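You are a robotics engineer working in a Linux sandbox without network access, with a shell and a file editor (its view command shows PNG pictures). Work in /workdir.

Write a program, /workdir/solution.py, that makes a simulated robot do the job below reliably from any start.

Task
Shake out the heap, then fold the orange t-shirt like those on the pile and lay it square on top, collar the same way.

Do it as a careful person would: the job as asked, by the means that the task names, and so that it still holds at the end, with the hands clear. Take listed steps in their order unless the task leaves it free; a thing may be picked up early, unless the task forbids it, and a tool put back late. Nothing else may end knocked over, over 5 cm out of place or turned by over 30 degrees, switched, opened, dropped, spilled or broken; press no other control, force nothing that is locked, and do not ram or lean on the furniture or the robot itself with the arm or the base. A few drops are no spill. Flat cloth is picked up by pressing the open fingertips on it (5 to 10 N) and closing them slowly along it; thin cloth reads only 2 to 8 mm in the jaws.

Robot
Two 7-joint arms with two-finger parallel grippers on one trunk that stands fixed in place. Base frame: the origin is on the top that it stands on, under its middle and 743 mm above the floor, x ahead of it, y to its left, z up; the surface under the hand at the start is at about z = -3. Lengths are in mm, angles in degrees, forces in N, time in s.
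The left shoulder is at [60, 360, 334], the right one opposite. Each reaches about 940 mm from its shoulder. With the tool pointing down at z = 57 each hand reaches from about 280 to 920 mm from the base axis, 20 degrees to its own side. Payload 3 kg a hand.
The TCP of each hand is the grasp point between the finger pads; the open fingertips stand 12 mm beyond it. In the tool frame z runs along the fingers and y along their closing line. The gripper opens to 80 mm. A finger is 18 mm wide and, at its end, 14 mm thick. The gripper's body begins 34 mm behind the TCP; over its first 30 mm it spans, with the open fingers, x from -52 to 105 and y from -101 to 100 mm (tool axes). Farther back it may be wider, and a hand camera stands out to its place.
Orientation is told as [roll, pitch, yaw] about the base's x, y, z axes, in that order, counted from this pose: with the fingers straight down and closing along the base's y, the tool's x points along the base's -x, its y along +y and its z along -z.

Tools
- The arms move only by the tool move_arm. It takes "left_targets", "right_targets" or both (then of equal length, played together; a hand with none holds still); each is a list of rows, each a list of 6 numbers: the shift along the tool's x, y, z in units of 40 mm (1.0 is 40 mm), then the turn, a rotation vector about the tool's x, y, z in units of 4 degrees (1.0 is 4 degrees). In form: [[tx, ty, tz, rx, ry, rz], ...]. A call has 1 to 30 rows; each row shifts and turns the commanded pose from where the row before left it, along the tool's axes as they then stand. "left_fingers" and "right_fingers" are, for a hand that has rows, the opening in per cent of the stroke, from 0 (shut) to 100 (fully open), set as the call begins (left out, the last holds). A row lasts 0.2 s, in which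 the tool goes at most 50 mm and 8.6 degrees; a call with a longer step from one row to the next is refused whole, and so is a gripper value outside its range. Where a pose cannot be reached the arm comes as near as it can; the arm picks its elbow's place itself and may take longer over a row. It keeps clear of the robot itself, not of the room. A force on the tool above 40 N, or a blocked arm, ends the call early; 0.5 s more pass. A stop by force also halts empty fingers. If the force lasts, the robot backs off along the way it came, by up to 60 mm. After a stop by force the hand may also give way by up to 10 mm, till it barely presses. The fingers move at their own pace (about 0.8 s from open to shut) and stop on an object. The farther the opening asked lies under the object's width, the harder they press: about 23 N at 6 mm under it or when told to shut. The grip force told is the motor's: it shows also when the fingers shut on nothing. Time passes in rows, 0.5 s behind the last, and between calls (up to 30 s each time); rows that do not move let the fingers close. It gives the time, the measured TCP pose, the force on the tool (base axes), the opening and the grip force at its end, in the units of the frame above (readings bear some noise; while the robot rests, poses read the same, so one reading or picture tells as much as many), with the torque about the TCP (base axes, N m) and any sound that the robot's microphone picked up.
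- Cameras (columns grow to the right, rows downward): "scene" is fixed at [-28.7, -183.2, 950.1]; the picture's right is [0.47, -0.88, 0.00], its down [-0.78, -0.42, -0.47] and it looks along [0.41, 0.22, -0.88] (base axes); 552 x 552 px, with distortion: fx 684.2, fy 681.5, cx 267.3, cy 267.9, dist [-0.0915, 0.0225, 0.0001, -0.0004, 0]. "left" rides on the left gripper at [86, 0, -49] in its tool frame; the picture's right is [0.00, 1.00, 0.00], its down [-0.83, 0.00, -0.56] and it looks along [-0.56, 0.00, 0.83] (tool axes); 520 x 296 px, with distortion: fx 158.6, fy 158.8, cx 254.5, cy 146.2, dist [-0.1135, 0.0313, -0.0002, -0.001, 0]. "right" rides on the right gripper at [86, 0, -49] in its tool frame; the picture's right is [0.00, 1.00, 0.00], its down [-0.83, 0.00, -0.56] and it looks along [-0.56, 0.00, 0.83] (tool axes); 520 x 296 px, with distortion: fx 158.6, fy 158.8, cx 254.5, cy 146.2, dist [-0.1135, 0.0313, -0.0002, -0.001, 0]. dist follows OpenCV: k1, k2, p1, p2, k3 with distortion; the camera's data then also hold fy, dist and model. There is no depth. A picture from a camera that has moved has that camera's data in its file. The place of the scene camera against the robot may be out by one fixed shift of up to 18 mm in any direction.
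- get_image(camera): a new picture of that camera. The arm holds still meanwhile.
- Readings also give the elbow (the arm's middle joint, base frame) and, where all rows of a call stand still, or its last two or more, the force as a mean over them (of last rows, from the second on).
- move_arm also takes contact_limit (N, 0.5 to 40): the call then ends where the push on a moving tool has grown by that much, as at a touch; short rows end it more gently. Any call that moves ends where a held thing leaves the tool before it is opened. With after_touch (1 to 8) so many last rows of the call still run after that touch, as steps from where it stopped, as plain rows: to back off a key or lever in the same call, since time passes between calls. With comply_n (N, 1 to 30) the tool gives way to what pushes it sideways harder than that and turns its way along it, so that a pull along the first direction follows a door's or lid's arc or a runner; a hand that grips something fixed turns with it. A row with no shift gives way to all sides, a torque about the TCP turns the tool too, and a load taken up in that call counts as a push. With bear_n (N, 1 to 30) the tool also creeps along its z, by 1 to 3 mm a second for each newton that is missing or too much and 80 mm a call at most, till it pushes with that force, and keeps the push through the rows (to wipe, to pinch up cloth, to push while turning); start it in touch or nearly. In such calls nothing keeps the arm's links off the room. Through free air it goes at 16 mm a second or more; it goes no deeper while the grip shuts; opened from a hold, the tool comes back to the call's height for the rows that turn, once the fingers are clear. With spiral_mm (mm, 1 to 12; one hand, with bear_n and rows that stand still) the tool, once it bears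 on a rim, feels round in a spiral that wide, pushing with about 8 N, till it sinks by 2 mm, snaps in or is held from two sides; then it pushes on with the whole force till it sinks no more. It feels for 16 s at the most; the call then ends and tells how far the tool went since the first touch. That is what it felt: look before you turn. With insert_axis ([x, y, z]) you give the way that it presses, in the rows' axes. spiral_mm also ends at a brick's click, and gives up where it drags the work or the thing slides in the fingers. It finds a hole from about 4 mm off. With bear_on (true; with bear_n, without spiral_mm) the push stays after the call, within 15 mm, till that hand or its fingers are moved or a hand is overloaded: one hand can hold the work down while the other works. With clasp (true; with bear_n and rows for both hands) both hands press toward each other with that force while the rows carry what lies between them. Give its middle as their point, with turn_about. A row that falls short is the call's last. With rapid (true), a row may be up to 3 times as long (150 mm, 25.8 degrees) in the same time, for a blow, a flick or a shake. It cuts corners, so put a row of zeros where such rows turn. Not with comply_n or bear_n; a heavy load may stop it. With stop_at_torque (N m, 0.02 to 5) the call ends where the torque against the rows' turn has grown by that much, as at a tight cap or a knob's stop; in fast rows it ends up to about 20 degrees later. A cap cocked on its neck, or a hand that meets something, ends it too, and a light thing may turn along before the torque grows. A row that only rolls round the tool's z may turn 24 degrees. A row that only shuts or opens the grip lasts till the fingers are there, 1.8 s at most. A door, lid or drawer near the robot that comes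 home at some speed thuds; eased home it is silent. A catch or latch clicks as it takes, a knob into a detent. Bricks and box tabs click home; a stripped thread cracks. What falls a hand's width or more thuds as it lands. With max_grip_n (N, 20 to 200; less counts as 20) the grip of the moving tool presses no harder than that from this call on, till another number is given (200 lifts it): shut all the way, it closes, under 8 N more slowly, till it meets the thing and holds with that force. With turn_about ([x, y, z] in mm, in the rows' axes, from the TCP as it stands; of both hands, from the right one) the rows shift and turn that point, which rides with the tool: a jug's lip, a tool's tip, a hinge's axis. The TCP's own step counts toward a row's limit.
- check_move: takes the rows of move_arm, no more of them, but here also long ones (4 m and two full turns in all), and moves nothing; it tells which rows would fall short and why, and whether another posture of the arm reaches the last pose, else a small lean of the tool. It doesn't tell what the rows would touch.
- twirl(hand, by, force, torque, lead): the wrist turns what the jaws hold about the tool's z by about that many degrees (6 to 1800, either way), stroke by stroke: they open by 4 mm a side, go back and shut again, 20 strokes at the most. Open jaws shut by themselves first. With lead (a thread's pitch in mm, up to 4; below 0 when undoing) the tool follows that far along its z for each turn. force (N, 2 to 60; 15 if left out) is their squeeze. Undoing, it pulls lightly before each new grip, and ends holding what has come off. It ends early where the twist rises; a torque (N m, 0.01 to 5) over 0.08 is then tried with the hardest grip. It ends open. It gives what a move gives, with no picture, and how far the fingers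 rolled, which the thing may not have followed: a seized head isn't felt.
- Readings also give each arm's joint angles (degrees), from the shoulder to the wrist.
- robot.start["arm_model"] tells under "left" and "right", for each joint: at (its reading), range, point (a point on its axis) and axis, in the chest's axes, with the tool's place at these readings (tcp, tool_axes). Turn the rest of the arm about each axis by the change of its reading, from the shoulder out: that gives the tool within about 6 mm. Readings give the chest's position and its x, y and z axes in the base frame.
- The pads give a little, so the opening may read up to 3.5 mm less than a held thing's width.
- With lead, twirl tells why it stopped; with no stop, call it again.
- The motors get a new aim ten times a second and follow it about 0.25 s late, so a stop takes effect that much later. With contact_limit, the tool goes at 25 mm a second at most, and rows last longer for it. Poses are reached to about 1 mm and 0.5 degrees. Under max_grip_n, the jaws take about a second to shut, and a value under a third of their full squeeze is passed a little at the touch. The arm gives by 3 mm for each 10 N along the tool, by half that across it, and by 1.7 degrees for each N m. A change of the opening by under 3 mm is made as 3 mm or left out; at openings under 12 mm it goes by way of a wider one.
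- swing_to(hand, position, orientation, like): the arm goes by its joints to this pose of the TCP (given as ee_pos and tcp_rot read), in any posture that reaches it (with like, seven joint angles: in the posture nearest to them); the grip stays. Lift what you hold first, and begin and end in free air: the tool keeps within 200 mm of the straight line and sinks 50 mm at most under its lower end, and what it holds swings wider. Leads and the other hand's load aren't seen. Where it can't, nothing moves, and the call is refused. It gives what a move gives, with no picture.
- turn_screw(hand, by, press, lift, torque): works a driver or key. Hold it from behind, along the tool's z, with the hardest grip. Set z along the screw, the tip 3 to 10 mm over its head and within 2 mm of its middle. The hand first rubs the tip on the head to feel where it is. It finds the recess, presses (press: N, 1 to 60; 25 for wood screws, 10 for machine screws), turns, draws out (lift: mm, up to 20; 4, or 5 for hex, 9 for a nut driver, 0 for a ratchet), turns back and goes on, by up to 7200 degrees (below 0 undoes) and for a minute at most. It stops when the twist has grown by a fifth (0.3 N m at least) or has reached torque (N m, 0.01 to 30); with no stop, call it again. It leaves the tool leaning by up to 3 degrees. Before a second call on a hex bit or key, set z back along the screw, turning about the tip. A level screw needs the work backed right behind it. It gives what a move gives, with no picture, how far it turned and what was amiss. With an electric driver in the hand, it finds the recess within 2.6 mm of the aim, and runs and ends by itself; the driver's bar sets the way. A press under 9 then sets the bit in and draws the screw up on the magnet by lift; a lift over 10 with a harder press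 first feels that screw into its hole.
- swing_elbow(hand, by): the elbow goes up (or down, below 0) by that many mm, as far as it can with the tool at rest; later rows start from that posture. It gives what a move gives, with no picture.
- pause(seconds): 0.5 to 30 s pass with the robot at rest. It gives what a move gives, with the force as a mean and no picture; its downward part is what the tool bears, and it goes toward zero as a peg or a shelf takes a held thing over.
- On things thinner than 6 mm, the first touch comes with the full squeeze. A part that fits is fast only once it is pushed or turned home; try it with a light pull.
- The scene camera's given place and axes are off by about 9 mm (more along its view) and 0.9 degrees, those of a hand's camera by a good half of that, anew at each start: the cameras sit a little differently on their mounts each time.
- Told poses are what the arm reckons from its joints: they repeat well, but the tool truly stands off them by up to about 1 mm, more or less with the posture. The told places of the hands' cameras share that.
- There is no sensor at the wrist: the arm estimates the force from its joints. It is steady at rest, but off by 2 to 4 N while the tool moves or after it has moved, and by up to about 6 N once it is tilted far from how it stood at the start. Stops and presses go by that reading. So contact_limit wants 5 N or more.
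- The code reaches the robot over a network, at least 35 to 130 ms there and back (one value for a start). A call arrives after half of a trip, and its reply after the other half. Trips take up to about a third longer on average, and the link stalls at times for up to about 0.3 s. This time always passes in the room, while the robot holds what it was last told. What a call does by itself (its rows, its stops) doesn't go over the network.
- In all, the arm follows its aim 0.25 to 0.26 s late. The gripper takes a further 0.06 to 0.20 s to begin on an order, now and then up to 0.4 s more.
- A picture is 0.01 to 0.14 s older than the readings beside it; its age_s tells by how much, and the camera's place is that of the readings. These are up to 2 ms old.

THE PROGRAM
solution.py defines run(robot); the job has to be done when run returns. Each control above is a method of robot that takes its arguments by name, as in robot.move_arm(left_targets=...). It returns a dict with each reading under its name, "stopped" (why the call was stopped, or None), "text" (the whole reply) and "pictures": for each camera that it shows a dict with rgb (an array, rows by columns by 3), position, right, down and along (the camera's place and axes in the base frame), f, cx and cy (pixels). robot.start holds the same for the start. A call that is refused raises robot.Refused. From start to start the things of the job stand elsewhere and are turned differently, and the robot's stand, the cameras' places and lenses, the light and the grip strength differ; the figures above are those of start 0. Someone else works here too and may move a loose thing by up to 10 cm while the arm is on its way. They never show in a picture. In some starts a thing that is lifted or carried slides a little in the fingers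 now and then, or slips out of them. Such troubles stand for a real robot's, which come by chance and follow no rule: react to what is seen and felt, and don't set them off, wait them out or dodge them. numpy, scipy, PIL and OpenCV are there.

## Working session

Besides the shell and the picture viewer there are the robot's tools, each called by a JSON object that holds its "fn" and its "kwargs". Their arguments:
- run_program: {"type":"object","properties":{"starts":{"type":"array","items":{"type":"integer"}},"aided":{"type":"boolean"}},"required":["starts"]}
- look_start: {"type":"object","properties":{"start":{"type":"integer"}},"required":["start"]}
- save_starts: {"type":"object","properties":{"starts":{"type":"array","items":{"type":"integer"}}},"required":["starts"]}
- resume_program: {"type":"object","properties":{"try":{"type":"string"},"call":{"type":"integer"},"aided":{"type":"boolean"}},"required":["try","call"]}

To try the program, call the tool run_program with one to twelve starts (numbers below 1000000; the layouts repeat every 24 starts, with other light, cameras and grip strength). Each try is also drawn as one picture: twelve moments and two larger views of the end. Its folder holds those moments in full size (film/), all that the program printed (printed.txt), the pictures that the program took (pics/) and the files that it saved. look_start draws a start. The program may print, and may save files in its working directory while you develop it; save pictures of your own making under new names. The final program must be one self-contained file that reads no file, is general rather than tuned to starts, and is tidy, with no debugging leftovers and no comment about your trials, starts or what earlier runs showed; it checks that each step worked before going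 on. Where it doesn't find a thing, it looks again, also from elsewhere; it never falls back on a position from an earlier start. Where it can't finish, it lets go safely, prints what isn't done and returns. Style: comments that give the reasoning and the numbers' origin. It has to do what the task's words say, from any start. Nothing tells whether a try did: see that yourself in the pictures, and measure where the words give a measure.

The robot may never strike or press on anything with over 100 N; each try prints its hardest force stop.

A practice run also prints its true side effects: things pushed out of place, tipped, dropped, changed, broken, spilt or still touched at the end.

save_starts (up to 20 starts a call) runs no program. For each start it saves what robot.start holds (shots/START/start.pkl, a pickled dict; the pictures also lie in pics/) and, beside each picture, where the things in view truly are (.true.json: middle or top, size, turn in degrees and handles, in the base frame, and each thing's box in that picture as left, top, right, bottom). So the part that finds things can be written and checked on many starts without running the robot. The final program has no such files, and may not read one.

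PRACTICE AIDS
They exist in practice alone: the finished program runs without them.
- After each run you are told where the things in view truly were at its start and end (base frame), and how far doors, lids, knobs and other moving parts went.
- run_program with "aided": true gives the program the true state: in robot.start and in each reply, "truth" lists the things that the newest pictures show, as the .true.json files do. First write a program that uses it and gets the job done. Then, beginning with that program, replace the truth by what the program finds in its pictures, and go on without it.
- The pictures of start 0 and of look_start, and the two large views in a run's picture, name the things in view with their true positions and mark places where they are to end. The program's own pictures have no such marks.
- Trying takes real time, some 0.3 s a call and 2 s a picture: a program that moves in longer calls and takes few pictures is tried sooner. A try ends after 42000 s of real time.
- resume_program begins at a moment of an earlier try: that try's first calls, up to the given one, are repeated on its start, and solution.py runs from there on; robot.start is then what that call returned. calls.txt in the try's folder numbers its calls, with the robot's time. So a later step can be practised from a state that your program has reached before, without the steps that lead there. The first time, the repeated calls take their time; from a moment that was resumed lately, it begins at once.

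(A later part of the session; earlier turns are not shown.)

{"fn": "run_program", "kwargs": {"starts": [396,388,385,431,303,306,307,310,318,322,323,328], "aided": true}}

```text
start 396: the program ran to its end; ended at 1835 s after 939 calls; force stops 0; side effects: small tee on the floor; picture: runs/046_start396/film.png
truly, at the start (base frame, mm): orange t-shirt middle [140.0, -102.0, 25.0], its own corners (two of the hem, then the upper outer ends) [[191.0, -62.0, -8.0], [156.0, -122.0, -8.0], [41.0, -121.0, -6.0], [105.0, -74.0, -9.0]], the middle of its top edge [119.0, -79.0, 59.0], 17% lying open; folded orange t-shirt middle [503.0, 90.0, 21.0], turned 56.0 degrees; folded orange t-shirt middle [493.0, 99.0, 0.0], turned 54.0 degrees
truly, at the end (base frame, mm): folded orange t-shirt middle [503.0, 91.0, 21.0], turned 56.0 degrees; folded orange t-shirt middle [493.0, 100.0, 0.0], turned 53.0 degrees
Beginning anew: the shirt would not lie flat
Not done: the shirt or the pile can't be found

start 388: the program ran to its end; ended at 2092 s after 1273 calls; force stops 0; side effects: none; picture: runs/046_start388/film.png
truly, at the start (base frame, mm): orange t-shirt middle [207.0, -22.0, 33.0], its own corners (two of the hem, then the upper outer ends) [[260.0, 15.0, -1.0], [222.0, -43.0, -1.0], [106.0, -35.0, 2.0], [174.0, 8.0, -1.0]], the middle of its top edge [188.0, 2.0, 66.0], 17% lying open; folded orange t-shirt middle [592.0, 191.0, 29.0], turned 18.0 degrees; folded orange t-shirt middle [595.0, 202.0, 8.0], turned 15.0 degrees
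truly, at the end (base frame, mm): orange t-shirt middle [576.0, 240.0, 60.0], its own corners (two of the hem, then the upper outer ends) [[535.0, 289.0, 43.0], [602.0, 331.0, 41.0], [640.0, 275.0, 50.0], [512.0, 210.0, 60.0]], the middle of its top edge [556.0, 315.0, 14.0], 21% lying open; folded orange t-shirt middle [592.0, 191.0, 29.0], turned 18.0 degrees; folded orange t-shirt middle [595.0, 202.0, 8.0], turned 15.0 degrees
A shake went wrong: a hand fell short of its aim
Stacking went wrong: the arms are in each other's way
Stacking went wrong: the arms are in each other's way
Laying the folded shirt went wrong: stopped in row 11 (left hand): the arm was blocked (arm near the other arm); the commanded pose is now the measured one
Beginning anew: the folded shirt is not of the pile's size
A shake went wrong: a pinch caught no cloth
A shake went wrong: a pinch caught no cloth
Stacking went wrong: the arms are in each other's way
Laying the folded shirt went wrong: the arms are in each other's way
Not done: the folded shirt doesn't show its front

start 385: the program ran to its end; ended at 612 s after 366 calls; force stops 0; side effects: none; picture: runs/046_start385/film.png
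truly, at the start (base frame, mm): orange t-shirt middle [239.0, -25.0, 27.0], its own corners (two of the hem, then the upper outer ends) [[269.0, 32.0, -7.0], [262.0, -37.0, -7.0], [155.0, -82.0, -4.0], [196.0, -14.0, -7.0]], the middle of its top edge [211.0, -12.0, 60.0], 17% lying open; folded orange t-shirt middle [597.0, 203.0, 23.0], turned 65.0 degrees; folded orange t-shirt middle [585.0, 210.0, 2.0], turned 63.0 degrees
truly, at the end (base frame, mm): orange t-shirt middle [604.0, 198.0, 48.0], its own corners (two of the hem, then the upper outer ends) [[489.0, 223.0, 40.0], [530.0, 272.0, 55.0], [631.0, 267.0, 47.0], [579.0, 245.0, 68.0]], the middle of its top edge [505.0, 226.0, 60.0], 27% lying open; folded orange t-shirt middle [597.0, 203.0, 23.0], turned 65.0 degrees; folded orange t-shirt middle [585.0, 210.0, 2.0], turned 63.0 degrees
A shake went wrong: a hand fell short of its aim
A shake went wrong: a pinch caught no cloth
The shirt is folded and lies on the pile.

start 431: the program ran to its end; ended at 654 s after 415 calls; force stops 0; side effects: none; picture: runs/046_start431/film.png
truly, at the start (base frame, mm): orange t-shirt middle [232.0, 48.0, 30.0], its own corners (two of the hem, then the upper outer ends) [[213.0, -14.0, -4.0], [207.0, 55.0, -4.0], [302.0, 120.0, -1.0], [276.0, 45.0, -4.0]], the middle of its top edge [262.0, 41.0, 63.0], 17% lying open
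truly, at the end (base frame, mm): orange t-shirt middle [-172.0, -115.0, 47.0], its own corners (two of the hem, then the upper outer ends) [[-81.0, -201.0, 47.0], [-125.0, -252.0, 52.0], [-163.0, -124.0, 41.0], [-185.0, -168.0, 51.0]], the middle of its top edge [-111.0, -202.0, 49.0], 29% lying open; folded orange t-shirt middle [-154.0, -117.0, 26.0], turned -142.0 degrees; folded orange t-shirt middle [-159.0, -134.0, 5.0], turned -145.0 degrees
Laying the folded shirt went wrong: a hand fell short of its aim
The shirt is folded and lies on the pile.

start 303: the program ran to its end; ended at 479 s after 310 calls; force stops 0; side effects: none; picture: runs/046_start303/film.png
truly, at the start (base frame, mm): orange t-shirt middle [200.0, 131.0, 34.0], its own corners (two of the hem, then the upper outer ends) [[155.0, 84.0, 1.0], [180.0, 148.0, 1.0], [295.0, 163.0, 3.0], [238.0, 108.0, 0.0]], the middle of its top edge [223.0, 111.0, 68.0], 17% lying open
truly, at the end (base frame, mm): orange t-shirt middle [-263.0, -48.0, 53.0], its own corners (two of the hem, then the upper outer ends) [[-161.0, -96.0, 51.0], [-201.0, -139.0, 52.0], [-316.0, -139.0, 42.0], [-238.0, -108.0, 51.0]], the middle of its top edge [-180.0, -123.0, 48.0], 26% lying open; folded orange t-shirt middle [-263.0, -51.0, 30.0], turned -124.0 degrees; folded orange t-shirt middle [-250.0, -62.0, 9.0], turned -127.0 degrees
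The shirt is folded and lies on the pile.

start 306: the program ran to its end; ended at 711 s after 423 calls; force stops 0; side effects: none; picture: runs/046_start306/film.png
truly, at the start (base frame, mm): orange t-shirt middle [296.0, 52.0, 34.0], its own corners (two of the hem, then the upper outer ends) [[289.0, -12.0, 0.0], [270.0, 54.0, 0.0], [352.0, 137.0, 3.0], [340.0, 58.0, -1.0]], the middle of its top edge [326.0, 51.0, 67.0], 17% lying open
truly, at the end (base frame, mm): orange t-shirt middle [-214.0, -140.0, 51.0], its own corners (two of the hem, then the upper outer ends) [[-117.0, -195.0, 49.0], [-139.0, -245.0, 52.0], [-157.0, -166.0, 49.0], [-142.0, -65.0, 55.0]], the middle of its top edge [-144.0, -221.0, 47.0], 28% lying open; folded orange t-shirt middle [-194.0, -148.0, 30.0], turned -120.0 degrees; folded orange t-shirt middle [-185.0, -156.0, 9.0], turned -124.0 degrees
The shirt is folded and lies on the pile.

start 307: the program ran to its end; ended at 488 s after 327 calls; force stops 0; side effects: none; picture: runs/046_start307/film.png
truly, at the start (base frame, mm): orange t-shirt middle [182.0, -45.0, 28.0], its own corners (two of the hem, then the upper outer ends) [[155.0, 14.0, -6.0], [206.0, -33.0, -6.0], [179.0, -146.0, -3.0], [148.0, -72.0, -7.0]], the middle of its top edge [156.0, -60.0, 61.0], 17% lying open; folded orange t-shirt middle [400.0, 371.0, 24.0], turned 62.0 degrees; folded orange t-shirt middle [395.0, 380.0, 3.0], turned 60.0 degrees
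truly, at the end (base frame, mm): orange t-shirt middle [407.0, 370.0, 48.0], its own corners (two of the hem, then the upper outer ends) [[307.0, 403.0, 40.0], [324.0, 419.0, 44.0], [421.0, 370.0, 39.0], [373.0, 424.0, 57.0]], the middle of its top edge [312.0, 429.0, 38.0], 27% lying open; folded orange t-shirt middle [400.0, 371.0, 24.0], turned 62.0 degrees; folded orange t-shirt middle [395.0, 380.0, 3.0], turned 60.0 degrees
The shirt is folded and lies on the pile.

start 310: the program ran to its end; ended at 1586 s after 939 calls; force stops 0; side effects: none; picture: runs/046_start310/film.png
truly, at the start (base frame, mm): orange t-shirt middle [214.0, 36.0, 33.0], its own corners (two of the hem, then the upper outer ends) [[211.0, -29.0, -1.0], [188.0, 37.0, -1.0], [266.0, 123.0, 2.0], [258.0, 44.0, -1.0]], the middle of its top edge [245.0, 36.0, 66.0], 17% lying open
truly, at the end (base frame, mm): orange t-shirt middle [-202.0, -154.0, 49.0], its own corners (two of the hem, then the upper outer ends) [[-101.0, -159.0, 45.0], [-98.0, -238.0, 50.0], [-151.0, -253.0, 46.0], [-162.0, -98.0, 48.0]], the middle of its top edge [-98.0, -200.0, 47.0], 30% lying open; folded orange t-shirt middle [-186.0, -156.0, 29.0], turned -104.0 degrees; folded orange t-shirt middle [-178.0, -165.0, 8.0], turned -107.0 degrees
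Beginning anew: the folded shirt is not smooth
Not done: the folded shirt is not of the pile's size

start 318: the program ran to its end; ended at 2017 s after 1195 calls; force stops 0; side effects: none; picture: runs/046_start318/film.png
truly, at the start (base frame, mm): orange t-shirt middle [89.0, 144.0, 33.0], its own corners (two of the hem, then the upper outer ends) [[61.0, 85.0, -1.0], [65.0, 154.0, -1.0], [170.0, 205.0, 1.0], [133.0, 134.0, -2.0]], the middle of its top edge [118.0, 132.0, 66.0], 17% lying open
truly, at the end (base frame, mm): orange t-shirt middle [355.0, 86.0, -1.0], its own corners (two of the hem, then the upper outer ends) [[513.0, -62.0, -84.0], [270.0, -184.0, 15.0], [72.0, 153.0, 5.0], [596.0, 247.0, -3.0]], the middle of its top edge [311.0, 292.0, -1.0], 91% lying open; folded orange t-shirt middle [-295.0, -17.0, 29.0], turned -120.0 degrees; folded orange t-shirt middle [-284.0, -26.0, 8.0], turned -123.0 degrees
Laying the folded shirt went wrong: a hand fell short of its aim
Beginning anew: the folded shirt is not of the pile's size
Taking the shirt off the pile went wrong: a hand fell short of its aim
A shake went wrong: stopped in row 2 (left hand): the arm was blocked (arm near the robot's body); the commanded pose is now the measured one
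A shake went wrong: a pinch caught no cloth
A shake went wrong: a pinch caught no cloth
Not done: the shirt would not lie flat

start 322: the program ran to its end; ended at 768 s after 427 calls; force stops 0; side effects: none; picture: runs/046_start322/film.png
truly, at the start (base frame, mm): orange t-shirt middle [205.0, 128.0, 31.0], its own corners (two of the hem, then the upper outer ends) [[232.0, 187.0, -3.0], [228.0, 118.0, -3.0], [124.0, 67.0, 0.0], [161.0, 138.0, -3.0]], the middle of its top edge [176.0, 139.0, 64.0], 17% lying open; folded orange t-shirt middle [697.0, 143.0, 27.0], turned 33.0 degrees
truly, at the end (base frame, mm): orange t-shirt middle [717.0, 137.0, 51.0], its own corners (two of the hem, then the upper outer ends) [[603.0, 222.0, 50.0], [674.0, 235.0, 50.0], [756.0, 177.0, 52.0], [740.0, 187.0, 60.0]], the middle of its top edge [657.0, 222.0, 56.0], 27% lying open; folded orange t-shirt middle [697.0, 143.0, 27.0], turned 33.0 degrees; folded orange t-shirt middle [701.0, 156.0, 6.0], turned 31.0 degrees
The shirt is folded and lies on the pile.

start 323: the program ran to its end; ended at 1736 s after 933 calls; force stops 0; side effects: none; picture: runs/046_start323/film.png
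truly, at the start (base frame, mm): orange t-shirt middle [330.0, 77.0, 33.0], its own corners (two of the hem, then the upper outer ends) [[277.0, 39.0, -1.0], [314.0, 98.0, -1.0], [430.0, 91.0, 2.0], [363.0, 47.0, -1.0]], the middle of its top edge [349.0, 53.0, 66.0], 17% lying open
truly, at the end (base frame, mm): orange t-shirt middle [-197.0, -62.0, 51.0], its own corners (two of the hem, then the upper outer ends) [[-132.0, -178.0, 56.0], [-187.0, -213.0, 42.0], [-159.0, -94.0, 52.0], [-156.0, 10.0, 55.0]], the middle of its top edge [-168.0, -157.0, 52.0], 29% lying open; folded orange t-shirt middle [-190.0, -73.0, 29.0], turned -160.0 degrees; folded orange t-shirt middle [-199.0, -89.0, 8.0], turned -162.0 degrees
Beginning anew: the folded shirt doesn't show its front
The shirt is folded and lies on the pile.

start 328: the program ran to its end; ended at 616 s after 346 calls; force stops 0; side effects: none; picture: runs/046_start328/film.png
truly, at the start (base frame, mm): orange t-shirt middle [195.0, 28.0, 34.0], its own corners (two of the hem, then the upper outer ends) [[183.0, -36.0, 1.0], [170.0, 32.0, 0.0], [258.0, 107.0, 3.0], [240.0, 30.0, 0.0]], the middle of its top edge [226.0, 24.0, 68.0], 17% lying open
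truly, at the end (base frame, mm): orange t-shirt middle [-235.0, -201.0, 57.0], its own corners (two of the hem, then the upper outer ends) [[-160.0, -273.0, 53.0], [-227.0, -326.0, 52.0], [-260.0, -304.0, 54.0], [-227.0, -175.0, 49.0]], the middle of its top edge [-164.0, -290.0, 43.0], 25% lying open; folded orange t-shirt middle [-226.0, -211.0, 30.0], turned -144.0 degrees; folded orange t-shirt middle [-231.0, -228.0, 9.0], turned -147.0 degrees
The shirt is folded and lies on the pile.
```

```bash
cd /workdir; cat dev/t37.py | head -30; for s in 396 388 385 431 303 306 307 310 318 322 323 328; do echo "== $s $(tail -1 runs/046_start$s/log.txt | cut -d' ' -f1) looks $(ls runs/046_start$s/look*.pkl | wc -l)  $(grep '\] EXT' runs/046_start$s/log.txt | tail -1 | cut -d' ' -f2- | sed 's/\.[0-9]*//g; s/  */ /g')"; done
```

```text
import sys,time; sys.path.insert(0,'/workdir/dev')
from show import *
from multiprocessing import Pool
size=int(os.environ.get('S',200))
def one(a):
    s,k=a.split(':'); al=sorted(glob.glob(f'runs/{sys.argv[1]}_start{s}/look*.pkl')); f=al[int(k)-(int(k)>0)]
    d=loadlook(f); V=d['V']; P=d['pile']; t=d['truth'].get('shirt'); q=np.array(t['corners'])[:,:2] if t else np.array([np.mean([v.position[:2] for v in V],0)])
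    c=find_packet(V,d['table'],d['z'],P,q.mean(0))[0]
    g=Grid(P.to_local(q.mean(0))*(.6 if norm(q.mean(0)-P.origin)<250 else 1),180,360/size); xy=P.to_base(g.xy); h=c.grid.sample(DBG['height'],xy)
    hm=cv2.applyColorMap(np.uint8(np.clip(h/100,0,1)*255),cv2.COLORMAP_TURBO); hm[c.grid.sample(DBG['cloth']*1.,xy)<.5]//=4
    ms=[rgbmap(v,xy,h+DBG['bias']+d['z']) for v in V]; w=np.array([np.exp(-norm(xy-v.position[:2])/25)*np.isfinite(m[...,0]) for v,m in zip(V,ms)])[...,None]
    im=np.ascontiguousarray(np.uint8((np.nan_to_num(ms)*w).sum(0)/(w.sum(0)+1e-12))[...,::-1])
    px=lambda p:np.int32(g.index(P.to_local(p))[:,::-1]*16)
    for m in (hm,im):
        cv2.polylines(m,[px(P.to_base(box(-122,122,-107,107)))],True,(90,90,90),1,cv2.LINE_AA,4)
        for p in px(q): cv2.circle(m,tuple((p//16).tolist()),2,(255,0,255),-1)
    cv2.polylines(hm,[px(c.edge)],True,(255,255,255),1,cv2.LINE_AA,4)
    return np.vstack([im[::-1,::-1],hm[::-1,::-1]][:int(os.environ.get("N",2))]),s+':'+f[-6:-4]
r=Pool(2).map(one,sys.argv[2:])
n=int(os.environ.get('C',7)); ims=[np.ascontiguousarray(x[0]) for x in r]
for im,x in zip(ims,r): cv2.putText(im,x[1],(3,12),0,.4,(255,255,255),1)
while len(ims)%n and len(ims)>n: ims.append(ims[0]*0)
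cv2.imwrite('view/a.jpg',np.vstack([np.hstack(ims[i:i+n]) for i in range(0,len(ims),n)]),[1,90])
== 396 [6633s] looks 28  
== 388 [8428s] looks 39  EXT [-399 70] [-164 315 ] size [191 214] frame [-308 187 -157] [26, -2, 6, -28]
== 385 [3165s] looks 16  EXT [-119 -110] [115 121] size [237 231] frame [6 1 1] [-7, -5, -4, -28]
== 431 [3187s] looks 17  EXT [-122 -128] [124 97] size [247 227] frame [ 7 -15 -1] [-11, -9, -16, -26]
== 303 [2466s] looks 12  EXT [-123 -109] [122 107 ] size [242 212] frame [ 6 3 -4 ] [-21, -6, -14, -15]
== 306 [3575s] looks 18  EXT [-133 -117] [115 108 ] size [249 218] frame [-6 -7 -5] [-18, -8, -12, -7]
== 307 [2573s] looks 14  EXT [-119 -113] [119 106] size [239 220] frame [ 3 -4 -0] [-17, -8, -16, -20]
== 310 [6494s] looks 43  EXT [-126 -145] [134 118] size [263 266] frame [-0 -7 -3] [28, 13, -16, -21]
== 318 [8554s] looks 45  EXT [-129 -127] [123 131] size [254 258] frame [4 1 0] [21, 1, -12, -15]
== 322 [3706s] looks 18  EXT [-130 -118] [120 89] size [243 205 ] frame [ -2 -11 -3] [-13, -11, -10, -26]
== 323 [6654s] looks 44  EXT [-122 -124 ] [132 103] size [254 227] frame [ 5 -10 1] [-11, -4, -12, -22]
== 328 [2876s] looks 15  EXT [-128 -105] [113 101] size [240 205] frame [-1 -0 -2] [-14, -6, -4, -13]
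```

```bash
cd /workdir && N=1 S=230 C=5 python3 dev/t37.py 046 385:-1 431:-1 303:-1 306:-1 307:-1 322:-1 323:-1 328:-1 310:-1; for s in 388 310 318 323; do echo "== $s"; grep "\] EXT\|\] TUG\|\] LOOK\|\] FLAT" runs/046_start$s/log.txt | cut -d' ' -f2- | sed 's/\.[0-9]*//g; s/  */ /g' | awk '{ if ($1=="LOOK") n=$2; else print n, $0}' | cut -c1-110; done
```

```text
== 388
5 FLAT True flaw 14 [11 -3]
7 FLAT False flaw 7 [-5 -7]
13 EXT [-408 58] [-148 307] size [225 198] frame [-288 171 -156] [-9, -8, -12, -25]
14 EXT [-382 60 ] [-153 303] size [203 226] frame [-288 162 -147] [13, 13, 6, 5]
15 EXT [-403 38] [-156 297] size [190 255] frame [-299 163 -153] [32, 10, 4, -20]
16 EXT [-113 -130] [115 141] size [225 272] frame [11 0 2] [34, 1, -4, -17]
16 TUG [-104 91 -103 -95] [2 0 3 0 ]
17 EXT [-129 -133] [114 139] size [245 272] frame [-0 -0 0] [35, 2, -6, 5]
17 TUG [-108 93 -125 -88] [2 0 0 0 ]
18 EXT [-130 -133] [116 139 ] size [241 272] frame [-1 -1 -2] [35, 5, -6, -11]
18 TUG [-110 97 -124 -89] [1 0 0 0 ]
19 EXT [-127 -132] [115 138] size [245 270] frame [-1 0 1] [33, 0, -6, -3]
27 FLAT False flaw 95 [-17 -9]
29 FLAT False flaw 11 [ 5 -7]
37 EXT [-424 83] [-160 323 ] size [235 187] frame [-300 194 -159] [-11, -4, -10, -24]
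38 EXT [-399 70] [-164 315 ] size [191 214] frame [-308 187 -157] [26, -2, 6, -28]
== 310
7 FLAT False flaw 13 [-24 -16]
18 EXT [598 283] [834 494] size [227 211] frame [727 396 4] [-10, 3, 12, -10]
29 FLAT False flaw 51 [-58 -37]
31 FLAT False flaw 10 [ 22 -63]
39 EXT [595 273] [824 484 ] size [231 210] frame [720 372 -3] [-13, 8, 4, -28]
40 EXT [-115 -154 ] [153 110] size [253 262] frame [ 28 -12 -13] [25, 7, -12, -25]
41 EXT [-125 -148] [117 115] size [244 264 ] frame [ 6 -8 -0] [26, 15, -14, -20]
41 TUG [-117 103 -104 -91] [0 0 4 0 ]
42 EXT [-124 -143] [122 120] size [248 263] frame [13 -3 -0] [26, 12, -12, -22]
42 TUG [-120 106 -95 -93] [ 0 0 14 0 ]
43 EXT [-126 -145] [134 118] size [263 266] frame [-0 -7 -3] [28, 13, -16, -21]
43 TUG [-123 104 -107 -99] [0 0 9 0 ]
== 318
12 FLAT False flaw 33 [-45 6]
14 FLAT False flaw 12 [ 7 -165]
23 EXT [512 404] [767 663] size [231 199] frame [648 550 59] [-15, -8, -8, -27]
24 EXT [ -5 -115] [230 127] size [229 224 ] frame [138 6 -16] [-8, -4, 4, 4]
25 EXT [-118 -114] [126 141] size [243 255] frame [ 7 13 -1] [18, -4, -14, -26]
25 TUG [ -99 97 -113 -75] [12 0 0 12]
26 EXT [-120 -119] [125 140] size [244 260] frame [ 7 8 -0] [22, -4, -14, -28]
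26 TUG [-101 96 -112 -87] [9 0 0 1]
27 EXT [-125 -124] [118 136 ] size [247 259] frame [1 3 1] [22, -3, -12, -22]
27 TUG [-108 91 -116 -95] [2 0 0 0 ]
28 EXT [-129 -127] [123 131] size [254 258] frame [4 1 0] [21, 1, -12, -15]
45 FLAT False flaw 30 [ -3 -155]
== 323
5 FLAT False flaw 14 [17 44]
11 EXT [ 85 558] [323 757] size [237 198] frame [209 658 -0] [-21, -10, -8, -27]
12 EXT [-104 -113] [145 107] size [249 221] frame [27 -5 -1] [-16, -6, -8, -22]
12 TUG [-75 87 -98 -88] [35 1 12 0 ]
22 FLAT False flaw 54 [-18 66]
26 FLAT False flaw 53 [-13 73]
30 FLAT False flaw 42 [-10 72 ]
34 FLAT False flaw 43 [-29 14]
35 FLAT False flaw 12 [74 33]
41 EXT [-226 602 ] [ 34 821] size [238 196] frame [-113 718 167] [-19, -10, -10, -26]
42 EXT [-108 -130] [153 89] size [260 218] frame [ 33 -17 -6] [-6, -1, -10, -28]
43 EXT [-119 -112 ] [140 115] size [253 226] frame [10 -3 4] [-11, -5, -10, -27]
43 TUG [-118 82 -99 -93] [ 0 5 17 0 ]
44 EXT [-122 -124 ] [132 103] size [254 227] frame [ 5 -10 1] [-11, -4, -12, -22]
```

View /workdir/view/a.jpg

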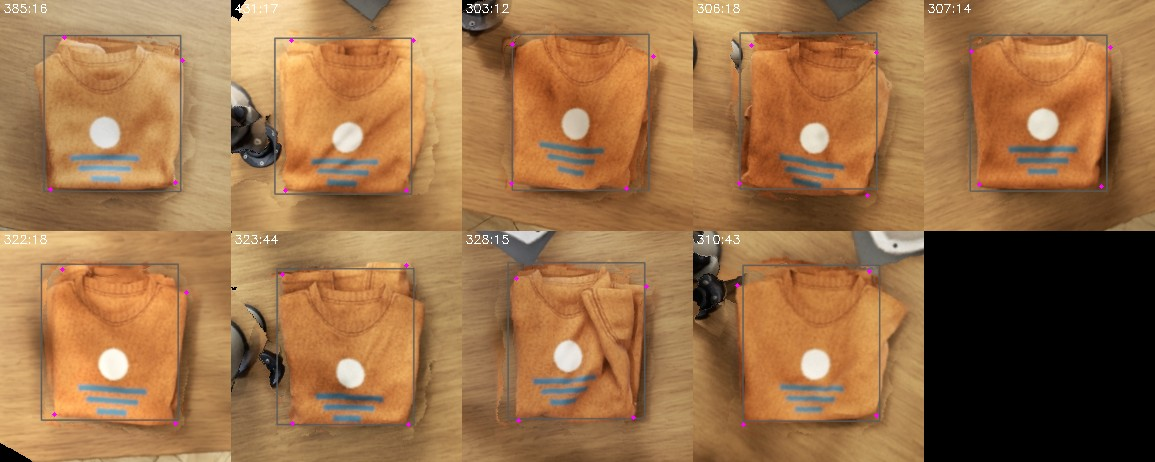

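```bash
cd /workdir && REACH=340 NOFIT=1 python3 dev/show.py view/a.jpg 7 210 runs/046_start328:6:13 runs/046_start310:7,9,10,12,13,15,17 runs/046_start310:31,32,33,34,35,36,38; grep "\] SEE\|\] SLID\|\] FLAT\|\] SMOOTH\|\] LOOK" runs/046_start328/log.txt | cut -d' ' -f2- | sed 's/\.[0-9]*//g; s/  */ /g; s/array//' | awk '{ if ($1=="LOOK") n=$2; else print n, $0}'
```

```text
4 SMOOTH [ 6 13 0 5 7 25] 5
5 SEE (([ 20, -11 ]), 0) flaw 26
5 SMOOTH [26 3 0 4 0 0 ] 0
6 SEE (([-20 , 5]), 1) flaw 10
6 SMOOTH [0 2 0 2 0 0 ] None
6 FLAT False flaw 10 [-22 22]
7 SEE (([ 0, -1]), 0) flaw 10
8 SEE (([-4, 18]), -1) flaw 26
9 SEE (([-2, -8]), 2) flaw 14
9 SLID (([ -1, 140]), -37)
10 SEE (([-1, 0]), 0) flaw 14
11 SEE (([-0, -0]), 0) flaw 14
12 SEE (([-3, 0]), -0) flaw 11
```

View /workdir/view/a.jpg

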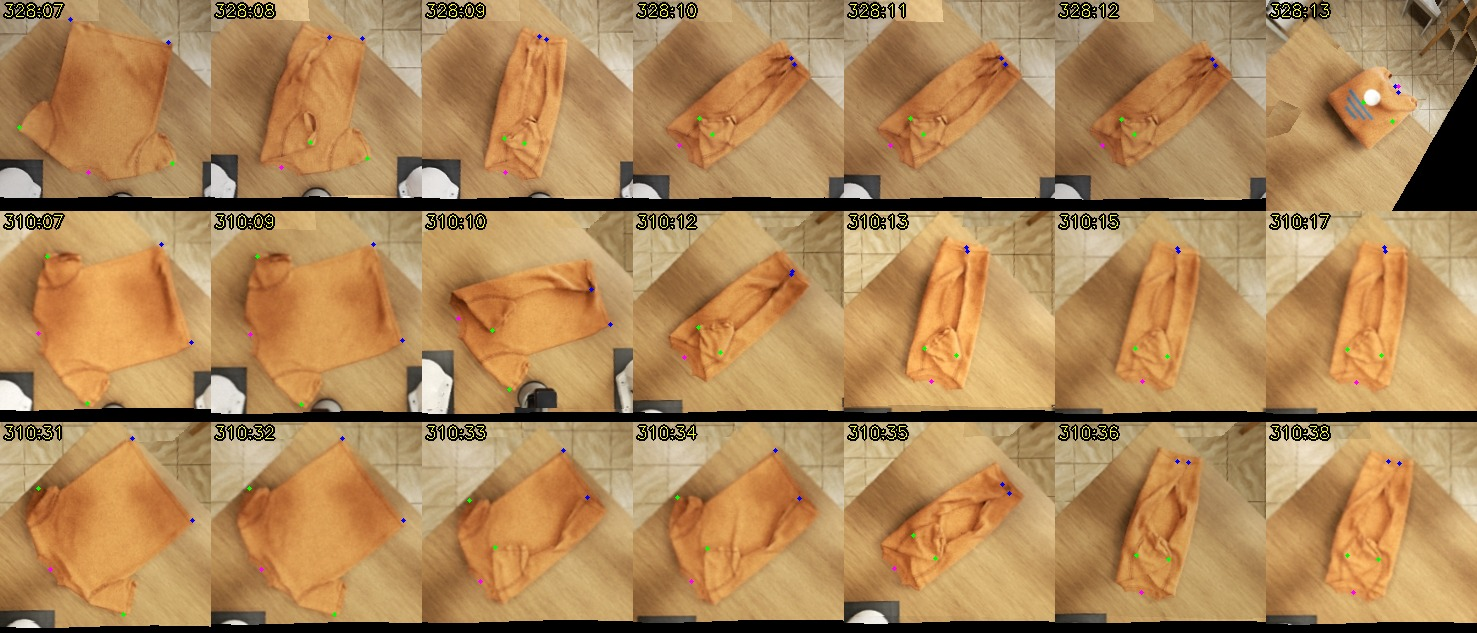

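```bash
cd /workdir && N=1 S=200 C=7 python3 dev/t37.py 046 328:13 328:14 328:15 310:18 310:39 310:40 385:-2 318:23 318:24 318:25 323:11 323:12 323:13 431:-2; python3 - <<'EOF'
import re,glob,numpy as np
def P(l): return {m[1]:np.array(m[2].split(','),float) for m in re.finditer(r'([lr]):\[([^\]]*)\]',l)}
for f in sorted(glob.glob('/workdir/runs/04[56]*/log.txt')):
    o=[];op=None
    for l in open(f):
        w=l.split()
        if len(w)<5: continue
        if w[2]=='pinch>press': op=w[4]
        if w[2]=='fold>pinch':
            p=list(P(l).values()); sp=np.linalg.norm((p[0]-p[1])[:2])
            if sp<220: o.append(f"[o{op} s{sp:.0f} p{p[0][4]:.0f},{p[1][4]:.0f} z{p[0][2]:.0f},{p[1][2]:.0f} w"+','.join(re.findall(r' w([\d.]+)',l))+']')
        if w[1]=='EXT' and o and o[-1][0]=='[': o.append('W'+re.search(r'size \[\s*\S+\s+(\d+)',l)[1])
    if o: print(f.split('start')[1][:-8],*o)
EOF
```

```text
386 [o40 s168 p-14,-14 z14,16 w15.7,16.3] W210
401 [o40 s156 p-6,-18 z17,18 w12.3,18.9] [o46 s157 p-5,-18 z16,18 w18.0,17.8] [o52 s159 p-14,-15 z18,17 w2.2,2.6] W189
404 [o40 s160 p-14,27 z13,16 w17.4,21.1] W190
411 [o40 s162 p-15,-14 z19,18 w2.7,2.7] W196
414 [o40 s161 p3,-18 z8,10 w16.6,16.0] [o46 s162 p3,-19 z9,11 w4.2,3.2] W198
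416 [o40 s207 p-8,-8 z7,7 w24.7,20.5] W231
421 [o40 s162 p-4,-14 z6,7 w10.8,9.0] W187
422 [o40 s171 p-13,-13 z10,10 w20.3,19.9] W191
431 [o40 s167 p-14,-14 z12,13 w5.9,11.2] W192
303 [o40 s160 p-15,-14 z19,17 w10.8,16.4] [o46 s158 p-15,-15 z18,17 w8.0,8.0] W199
306 [o40 s163 p-14,-14 z16,16 w16.3,16.3] W198
307 [o40 s163 p-14,-14 z9,10 w20.6,20.0] W197
310 [o40 s164 p25,-14 z19,14 w16.2,15.8] [o46 s163 p22,-14 z17,15 w0.0,5.9] [o52 s163 p25,-14 z18,15 w22.1,23.8] W211 [o40 s166 p29,-14 z19,15 w20.1,18.2] [o46 s168 p28,-14 z18,14 w1.7,3.6] W210
318 [o40 s157 p-2,15 z14,17 w1.9,0.0] [o46 s159 p-2,11 z13,16 w2.6,2.2] W199
322 [o40 s165 p-14,-14 z13,12 w15.7,15.7] W191
323 [o40 s167 p-14,-14 z15,15 w14.0,14.0] W198 [o40 s165 p-14,-14 z15,15 w4.3,4.1] W196
328 [o40 s159 p-18,-15 z20,16 w12.0,14.0] [o46 s162 p-19,-16 z19,16 w21.6,25.2] W197
385 [o40 s174 p-2,-12 z8,11 w1.8,2.5] W200
388 [o40 s168 p-14,-14 z18,15 w22.1,22.6] W198 [o40 s159 p-15,-15 z18,15 w21.1,20.8] [o46 s159 p-15,-15 z18,14 w25.7,25.5] [o52 s161 p-14,-15 z17,15 w2.6,3.9] W187
431 [o40 s165 p-14,-14 z15,13 w11.5,16.4] W199
```

View /workdir/view/a.jpg

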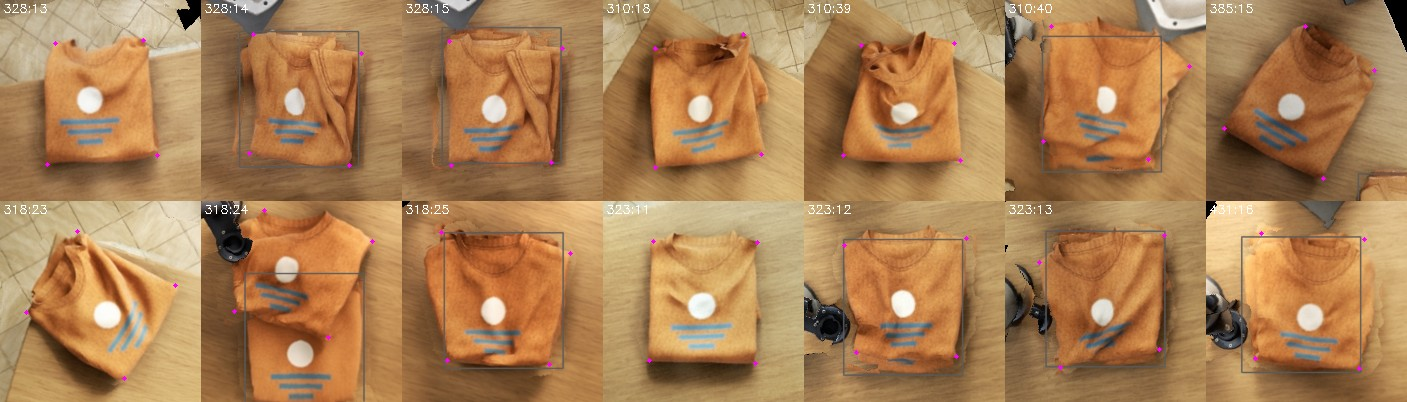

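```bash
cd /workdir && cat > dev/lg.py <<'EOF'
# lg.py RUN_startN fromlook tolook [regex] : compact log between two looks
import sys,re
n=0; pat=sys.argv[4] if len(sys.argv)>4 else '.'; W=int(sys.argv[5]) if len(sys.argv)>5 else 200
for l in open(f'/workdir/runs/{sys.argv[1].replace(":","_start")}/log.txt'):
    w=l.split()
    if len(w)>2 and w[1]=='LOOK': n=int(w[2])
    if int(sys.argv[2])<=n<int(sys.argv[3]) and re.search(pat,l):
        l=l.split(' ',1)[-1].strip(); l=re.sub(r' F\[[^\]]*\]| None|\{\'(max_grip|contact)[^}]*\}|array|; the commanded pose[^lr]*','',l); l=re.sub(r'(?<!w\d)\.\d+','',l); l=re.sub(r' +',' ',l).replace(', ',',')
        print(l[:W])
EOF
python3 dev/lg.py 046:310 35 39 'SLID|FOLD|READY|fold>' ; echo; python3 dev/lg.py 046:388 10 14 'SLID|READY|carry>|thread|CHECK|ELBOW|SETBACK' 170 | head -50
```

```text
READY -12 ['left','right'] jointL@6=22 nearl@2=44 arms@3=77
SLID (([ 15,-169]),37)
FOLD [667 17 164] 4 jointL@0=4 mastR@0=19 nearl@0=23
READY 4 ['left','right'] jointL@0=15 mastR@0=19 arms@0=23
t=1174 fold>pinch 2 0 l:[265,213,19,-105,28,-4] w20 J[ 41 13 0 163] r:[220,53,14,74,-13,-4] w18 J[ 83 28 -18 150]
FOLD [668 16 164] -1 jointL@0=-2 nearl@0=18 arms@4=33
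READY -2 ['left','right'] jointL@0=15 arms@0=27 nearl@0=35
t=1201 fold>pinch 2 0 l:[274,212,17,-104,27,-4] w1.7 J[ 38 14 1 162] r:[232,49,13,74,-13,-1] w3.6 J[ 67 27 -1 151]
t=1207 fold>bear 23 l:[697,94,30,-105,-13,0] w1.7 J[18 49 2 91] r:[649,-65,28,74,-13,0] w4.0 J[ 15 43 10 106]
t=1210 fold>release 10 18 l:[753,87,68,-105,-13,5] w17 J[17 51 2 81] r:[699,-90,67,74,-13,-5] w17 J[ 14 42 8 102]
t=1212 fold>rise 3 l:[752,87,149,-105,-13,5] w17 J[18 43 0 82] r:[699,-90,149,74,-13,-5] w17 J[ 14 33 8 103]

t=369 approach>thread 2 l:[160,-96,123,17,1,0] w80 J[ 78 8 -1 144] r:[464,-0,122,197,-1,-0] w80 J[ 40 18 0 128]
READY 0 ['left','right'] piler@0=3 arms@0=15 mastL@0=16
SLID (([ 36. ,198]),-64)
t=401 approach>thread 2 l:[310,209,125,-137,-13,-4] w80 J[ 28 -13 0 169] r:[187,95,125,42,-13,-4] w80 J[ 74 8 0 146]
READY 18 ['left','right'] pilel@1=18 farl@6=20 jointL@6=20
t=479 approach>thread 2 r:[391,-94,128,41,-17,-4] w18 J[ 32 2 -2 158] l:[493,-4,129,-139,-5,4] w80 J[ 36 19 2 126]
t=481 rehearse>thread 5 r:[474,-193,184,41,-17,-0] w18 J[ 34 -6 -11 157] l:[580,-100,182,-141,-16,-2] w80 J[34 38 4 84]
t=483 rehearse>thread 5 r:[488,-208,315,41,-16,-2] w18 J[ 28 -22 -9 149] l:[594,-113,315,-139,-17,-0] w80 J[33 35 5 70]
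t=486 rehearse>thread 9 r:[552,-77,315,92,-15,-6] w18 J[ 41 -1 -14 126] l:[542,61,313,-87,-19,-0] w80 J[ 28 0 0 124]
t=490 rehearse>thread 11 r:[618,119,315,152,-11,-19] w18 J[40 27 -4 86] l:[490,178,315,-27,-23,-1] w80 J[ 17 -21 5 152]
t=493 rehearse>thread 8 r:[625,322,316,183,5,-50] w18 J[39 54 14 53] l:[491,280,315,13,-31,-3] w80 J[ -8 -30 22 161]
t=494 rehearse>thread 2 r:[625,322,269,184,6,-48] w18 J[39 57 15 53] l:[491,281,270,14,-28,-7] w80 J[ -4 -22 18 163]
t=497 rehearse>thread 4 r:[650,244,191,189,2,-28] w18 J[38 59 6 52] l:[516,201,191,16,-21,-7] w80 J[-31 -2 47 152]
t=498 rehearse>thread 5 r:[682,145,92,194,-4,-24] w18 J[31 65 5 52] l:[548,102,91,15,-24,-4] w80 J[-11 28 36 129]
t=500 retrace>thread 1 r:[682,146,90,194,-5,-23] w18 J[31 66 5 51] l:[547,103,91,15,-24,-4] w80 J[-11 28 36 129]
t=502 retrace>thread 5 r:[649,242,191,189,2,-28] w18 J[38 59 6 53] l:[516,200,191,16,-21,-7] w80 J[-31 -2 48 152]
t=504 retrace>thread 4 r:[625,323,270,185,6,-47] w18 J[39 57 14 52] l:[490,281,270,14,-27,-8] w80 J[ -4 -23 18 163]
t=505 retrace>thread 2 r:[625,322,314,183,6,-49] w18 J[39 54 14 53] l:[491,279,315,13,-32,-3] w80 J[ -9 -30 24 161]
t=508 retrace>thread 8 r:[617,118,314,152,-11,-19] w18 J[40 27 -3 86] l:[490,177,315,-26,-23,-1] w80 J[ 16 -21 6 152]
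t=511 retrace>thread 11 r:[551,-77,315,92,-15,-6] w18 J[ 40 -1 -12 126] l:[541,62,314,-87,-19,-0] w80 J[ 30 0 -2 124]
t=514 retrace>thread 9 r:[488,-207,315,41,-16,-2] w18 J[ 29 -22 -11 149] l:[595,-114,315,-139,-17,-0] w80 J[33 35 5 70]
READY -7 ['right','left'] pilel@0=-3 farr@6=14 jointR@6=14
t=520 approach>thread 2 r:[390,-94,128,41,-17,-4] w18 J[ 32 2 -2 158] l:[492,-4,129,-139,-5,4] w80 J[ 36 19 3 126]
t=529 carry>pinch 2 0 r:[397,-102,19,41,-18,-5] w21 J[ 8 27 18 139] l:[499,-11,18,-139,-5,4] w21 J[ 35 35 4 121]
t=536 carry>bear 14 r:[489,-209,312,41,-16,-1] w7.3 J[-106 36 125 147] l:[593,-114,311,-139,-17,-0] w7.3 J[30 35 10 71]
CHECK left hand would fall short: row 27 (row 27: the arm would meet the other arm; short by 31 mm and 2 degrees; another posture of the arm reaches the last pose) | righ
ELBOW right [-106,36,125,147,-36,43,4] [81,-520,618] [ 21 -372 658] [ 489 -209 312 41 -16 -1]
t=540 carry>thread 9 r:[550,-76,315,93,-15,-6] w7.0 J[-95 2 124 126] l:[542,63,314,-87,-19,-0] w7.0 J[ 23 0 3 124]
CHECK left hand would fall short: row 20,21,23,25,26 (row 20: the arm would meet the other arm; short by 13 mm and 1 degrees; another posture of the arm reaches the last 
t=543 carry>thread 11 r:[617,117,315,152,-11,-19] w6.8 J[-113 -33 141 85] l:[490,178,315,-26,-23,-1] w6.8 J[ 12 -22 11 152]
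CHECK left hand would fall short: row 18,20,23,24,26,27,28 (row 18: the arm would meet the other arm; short by 13 mm and 1 degrees; another posture of the arm reaches the
ELBOW right [-113,-33,141,85,44,62,-135] [198,-172,562] [ 235 -229. 577] [617. 117 315 152 -11 -19]
t=547 carry>thread 8 r:[623,323,314,183,6,-49] w6.5 J[-115 -60 140 50] l:[492,281,315,13,-31,-3] w6.5 J[-12 -31 26 161]
CHECK left hand would fall short: row 12,14,15,19,21,22,23,25,26,27 (row 12: the arm would meet the other arm; short by 7 mm and 0 degrees; no clear posture reaches the l
ELBOW right [-115,-60,140,50,83,55,-172] [239,-107,436] [ 268 -139 455] [623 323 314 183 6 -49]
ELBOW left [-12,-31,26,161,8,16,20] [-30,302,643] [-15 375 651] [492 281 314 13 -31 -3]
t=552 carry>thread 3 r:[625,323,270,185,6,-47] w6.5 J[-115 -63 140 49] l:[491,281,270,14,-27,-7] w6.5 J[ 1 -22 9 163]
CHECK left hand would fall short: row 10,12,16,18,26,27,28 (row 10: the arm would meet the other arm; short by 9 mm and 0 degrees; no clear posture reaches the last pose 
ELBOW right [-115,-63,140,49,83,55,-175] [243,-102,416] [ 273 -134 435] [625 323 270 185 6 -47]
CHECK left hand would fall short: row 28,29 (row 28: the arm would meet the other arm; short by 4 mm and 0 degrees; no clear posture reaches the last pose from here; it d
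t=554 retrace>thread 2 r:[625,323,315,183,6,-49] w6.5 J[-116 -59 142 49] l:[491,280,315,13,-31,-3] w6.5 J[ -2 -29 14 161]
t=557 retrace>thread 8 r:[617,117,314,152,-11,-19] w6.2 J[-101 -41 121 84] l:[489,176,316,-27,-23,-1] w6.5 J[ 27 -22 -4 152]
t=560 retrace>thread 11 r:[550,-76,315,92,-15,-6] w6.0 J[-64 -28 84 123] l:[542,62,315,-87,-19,-0] w6.0 J[ 44 0 -16 124]
t=562 retrace>thread 9 r:[489,-209,315,41,-16,-1] w6.0 J[-50 -49 61 144] l:[593,-114,315,-139,-17,-0] w6.0 J[43 35 -9 70]
t=564 retrace>thread 5 r:[475,-193,182,41,-17,-0] w6.0 J[-57 -40 84 150] l:[581,-99,182,-141,-16,-1] w6.0 J[44 38 -8 84]
t=566 retrace>thread 6 r:[404,-109,41,41,-17,-5] w6.0 J[-62 -50 119 146] l:[505,-18,41,-149,-14,-0] w6.0 J[ 43 35 -5 112]
```

```bash
cd /workdir && python3 - <<'EOF'
import re,glob,numpy as np
o=[]
for f in sorted(glob.glob('/workdir/runs/04[456]*/log.txt')):
    for l in open(f):
        w=l.split()
        if len(w)<4: continue
        if w[1]=='ELBOW': a=np.array(eval(re.search(r'\] ELBOW \w+ (\[[^\]]*\])',l)[1]))
        if w[1]=='elbow':
            b=np.array(eval(re.search(r'elbow \S+ (\[[^\]]*\])',l)[1])); o.append((a,b))
print(len(o))
o.sort(key=lambda x:abs(x[0][2]))
for a,b in o[::max(1,len(o)//26)]: print(np.int32(a[:3]),np.int32(b[:3]),end=' | ')
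EOF
echo; python3 dev/lg.py 046:318 23 24 'READY|carry>|CHECK|ELBOW|elbow|SETBACK' 200 | tail -22
```

```text
201
[ 82 -57 -10] [ 71 -55  -6] | [ 56 -69  12] [ 62 -68   8] | [ 76 -63  14] [ 83 -62  10] | [ 19 -58 -16] [ -3 -54  -5] | [ 59 -45  18] [ 66 -44  14] | [ 49 -73  20] [ 70 -69   4] | [34 39 23] [34 39 23] | [ 55 -39  25] [ 85 -34   5] | [ -4 -80  26] [ 77 -50  10] | [ -1 -76  27] [ 67 -51  11] | [ 53 -81 -29] [  7 -67  -3] | [104 -75  31] [135 -66   6] | [ 77 -68  32] [115 -55  10] | [  5 -44  33] [ 42 -34  15] | [ 27 -49  34] [ 72 -35  11] | [ 42 -37  35] [ 83 -28   8] | [ 43 -25  38] [ 52 -23  30] | [61 29 39] [61 29 40] | [29 45 44] [39 40 30] | [  9 -65  50] [ 68 -34  13] | [  2 -25  70] [ 14 -15  67] | [ 97 -27 -96] [  98  -24 -100] | [ 40 -70 101] [ 40 -70 101] | [ 160  -46 -117] [ 162  -44 -119] | [-110   41  128] [-131   30  148] | [  2 -20 139] [ -8 -17 150] | [-115  -63  140] [-119  -61  149] | [-115  -63  141] [-119  -60  150] | [-136  -65  151] [-141  -63  160] | 
t=939 carry>thread 8 r:[-208,-156,188,37,-11,-20] w6.4 J[ 63 -55 81 146] l:[-91,-79,189,-73,46,-32] w6.1 J[ 37 26 57 128]
t=941 carry>thread 9 r:[-264,-72,89,38,-11,-12] w6.4 J[ 40 -58 104 135] l:[-135,-25,119,-113,46,-47] w5.8 J[ 50 43 51 121]
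t=943 carry>thread 5 r:[-282,-45,65,36,-12,-17] w7.0 J[ 29 -62 110 124] l:[-152,-36,120,-124,24,-58] w5.8 J[ 44 47 57 124]
t=945 carry>release 11 32 r:[-308,-14,96,36,-13,-17] w32 J[ 25 -62 108 117] l:[-153,-37,142,-126,21,-60] w31 J[ 41 47 60 124]
SETBACK ,approached as far as the arm can: row 10 (row 10: the arm would meet the robot's body; short by 18 mm and 0 degrees)
ELBOW right [25,-62,108,117,50,73,71] [-237,-417,457] [ -96 -226 588] [-308 -14 96 36. -13 -17. ]
elbow 947 [-12,-27,151,121,5,54,101] [-136,-277,581] [-308 -15. 96 36. -13 -17. ]
ELBOW left [41,47,60,124,10,68,-13] [208,133,516] [ 25 153 584] [-153. -37 142 -126 21 -60]
elbow 949 [87,25,13,122,40,81,-37] [50,149,583] [-152 -37 142 -126 21 -60]
t=950 carry>release 9 32 r:[-309,-13,98,35,-13,-17] w32 J[-12 -27 150 120] l:[-152,-37,142,-126,21,-60] w31 J[ 87 25 13 122]
SETBACK ,approached as far as the arm can: row 1 (row 1: the arm would meet the robot's body; short by 4 mm and 0 degrees)
t=950 carry>release 9 32 r:[-309,-14,99,35,-13,-16] w32 J[ -9 -27 148 120] l:[-152,-37,142,-126,21,-60] w31 J[ 87 25 13 122]
FAIL a hand fell short of its aim {'right': ([-314,-12,113,35,-13,-17]),'left': ([-132. ,-60. ,157,-127,19,-61])} t: 950 | left_ee_pos: [-152,-37,142] | left_tcp_rot: [-60,21,-126] | left_contact_forc
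SETBACK ,approached as far as the arm can: row 1 (row 1: the arm would meet the robot's body; short by 13 mm and 0 degrees)
ELBOW right [-2,-26,141,120,8,58,99] [-136,-299,587] [ -84 -237 600] [-309 -14 125 35 -13 -16]
elbow 953 [-11,-24,150,120,3,58,102] [-121,-280,594] [-309 -14 125 35 -13 -16]
SETBACK ,approached as far as the arm can: row 1 (row 1: the arm would meet the robot's body; short by 19 mm and 0 degrees)
FAIL a hand fell short of its aim {'left': ([-152,-37,180. ,-126,21,-60]),'right': ([-309,-14,180. ,35,-13,-16])} t: 955 | left_ee_pos: [-152,-37,142] | left_tcp_rot: [-60,21,-126] | left_contact_forc
CHECK left hand would fall short: row 1,2,3,4,5,6,7,8,9,10,11,12,13,14,15,16,17 (row 1: the arm would meet the robot's body; short by 11 mm and 7 degrees; another posture of the arm reaches the last p
ELBOW right [-1,-21,139,120,5,62,100] [-112,-301,605] [ -69 -250 613] [-309. -14 166 35 -13 -16]
elbow 956 [-12,-18,151,120,-0,62,104] [-97,-284,610] [-308 -14. 166 35 -13 -16]
CHECK left hand would fall short: row 1,2,3,4,5,6,7,8,9,10,11,12,13,14,15,16,17,18,19,20,21,22,23,24,25,26,27,28,29 (row 1: the arm would meet the robot's body; short by 3 mm and 2 degrees; no clear p
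```

```bash
cd /workdir && REACH=480 python3 dev/show.py view/a.jpg 7 215 runs/046_start396:0:28; python3 dev/lg.py 046:396 0 99 'PLANS|READY|FLAT|LOOK' 400 | awk '{ if ($1=="LOOK") printf "\n%s:", $2; else if ($1=="PLANS") printf " P%s%s", $2, $3; else if ($1=="READY") printf " R%s", $2; else printf " %s", $0}' | tr '\n' '|'
```

```text
|1: P60[-31 R-31|2: P50[ P60[25 R25|3: P50[] P60[-39 R-39|4: P50[-80 R-105|5: P40[ R-114|6: R33|7: R15|8: R33|9: R31|10: R15|11: R21|12: R33|13: FLAT False flaw 40 [-184 -69] P40[-77 R-83|14: R33|15: R24|16: FLAT False flaw 33 [-31 -30] P40[-59 P60[10 R10|17: P50[ R-97|18: P40[-63. P60[19 R20|19: P50[ R-74|20: P40[ R-101|21: P40[] P60[ R4|22: P50[-83 R-99|23: P60[14 R14|24: P60[ R15|25: P50[-57 R-59|26: P40[-27 R-32|27: R33|28: FLAT True flaw 18 [ -7 -28] P40[-72 R-96
```

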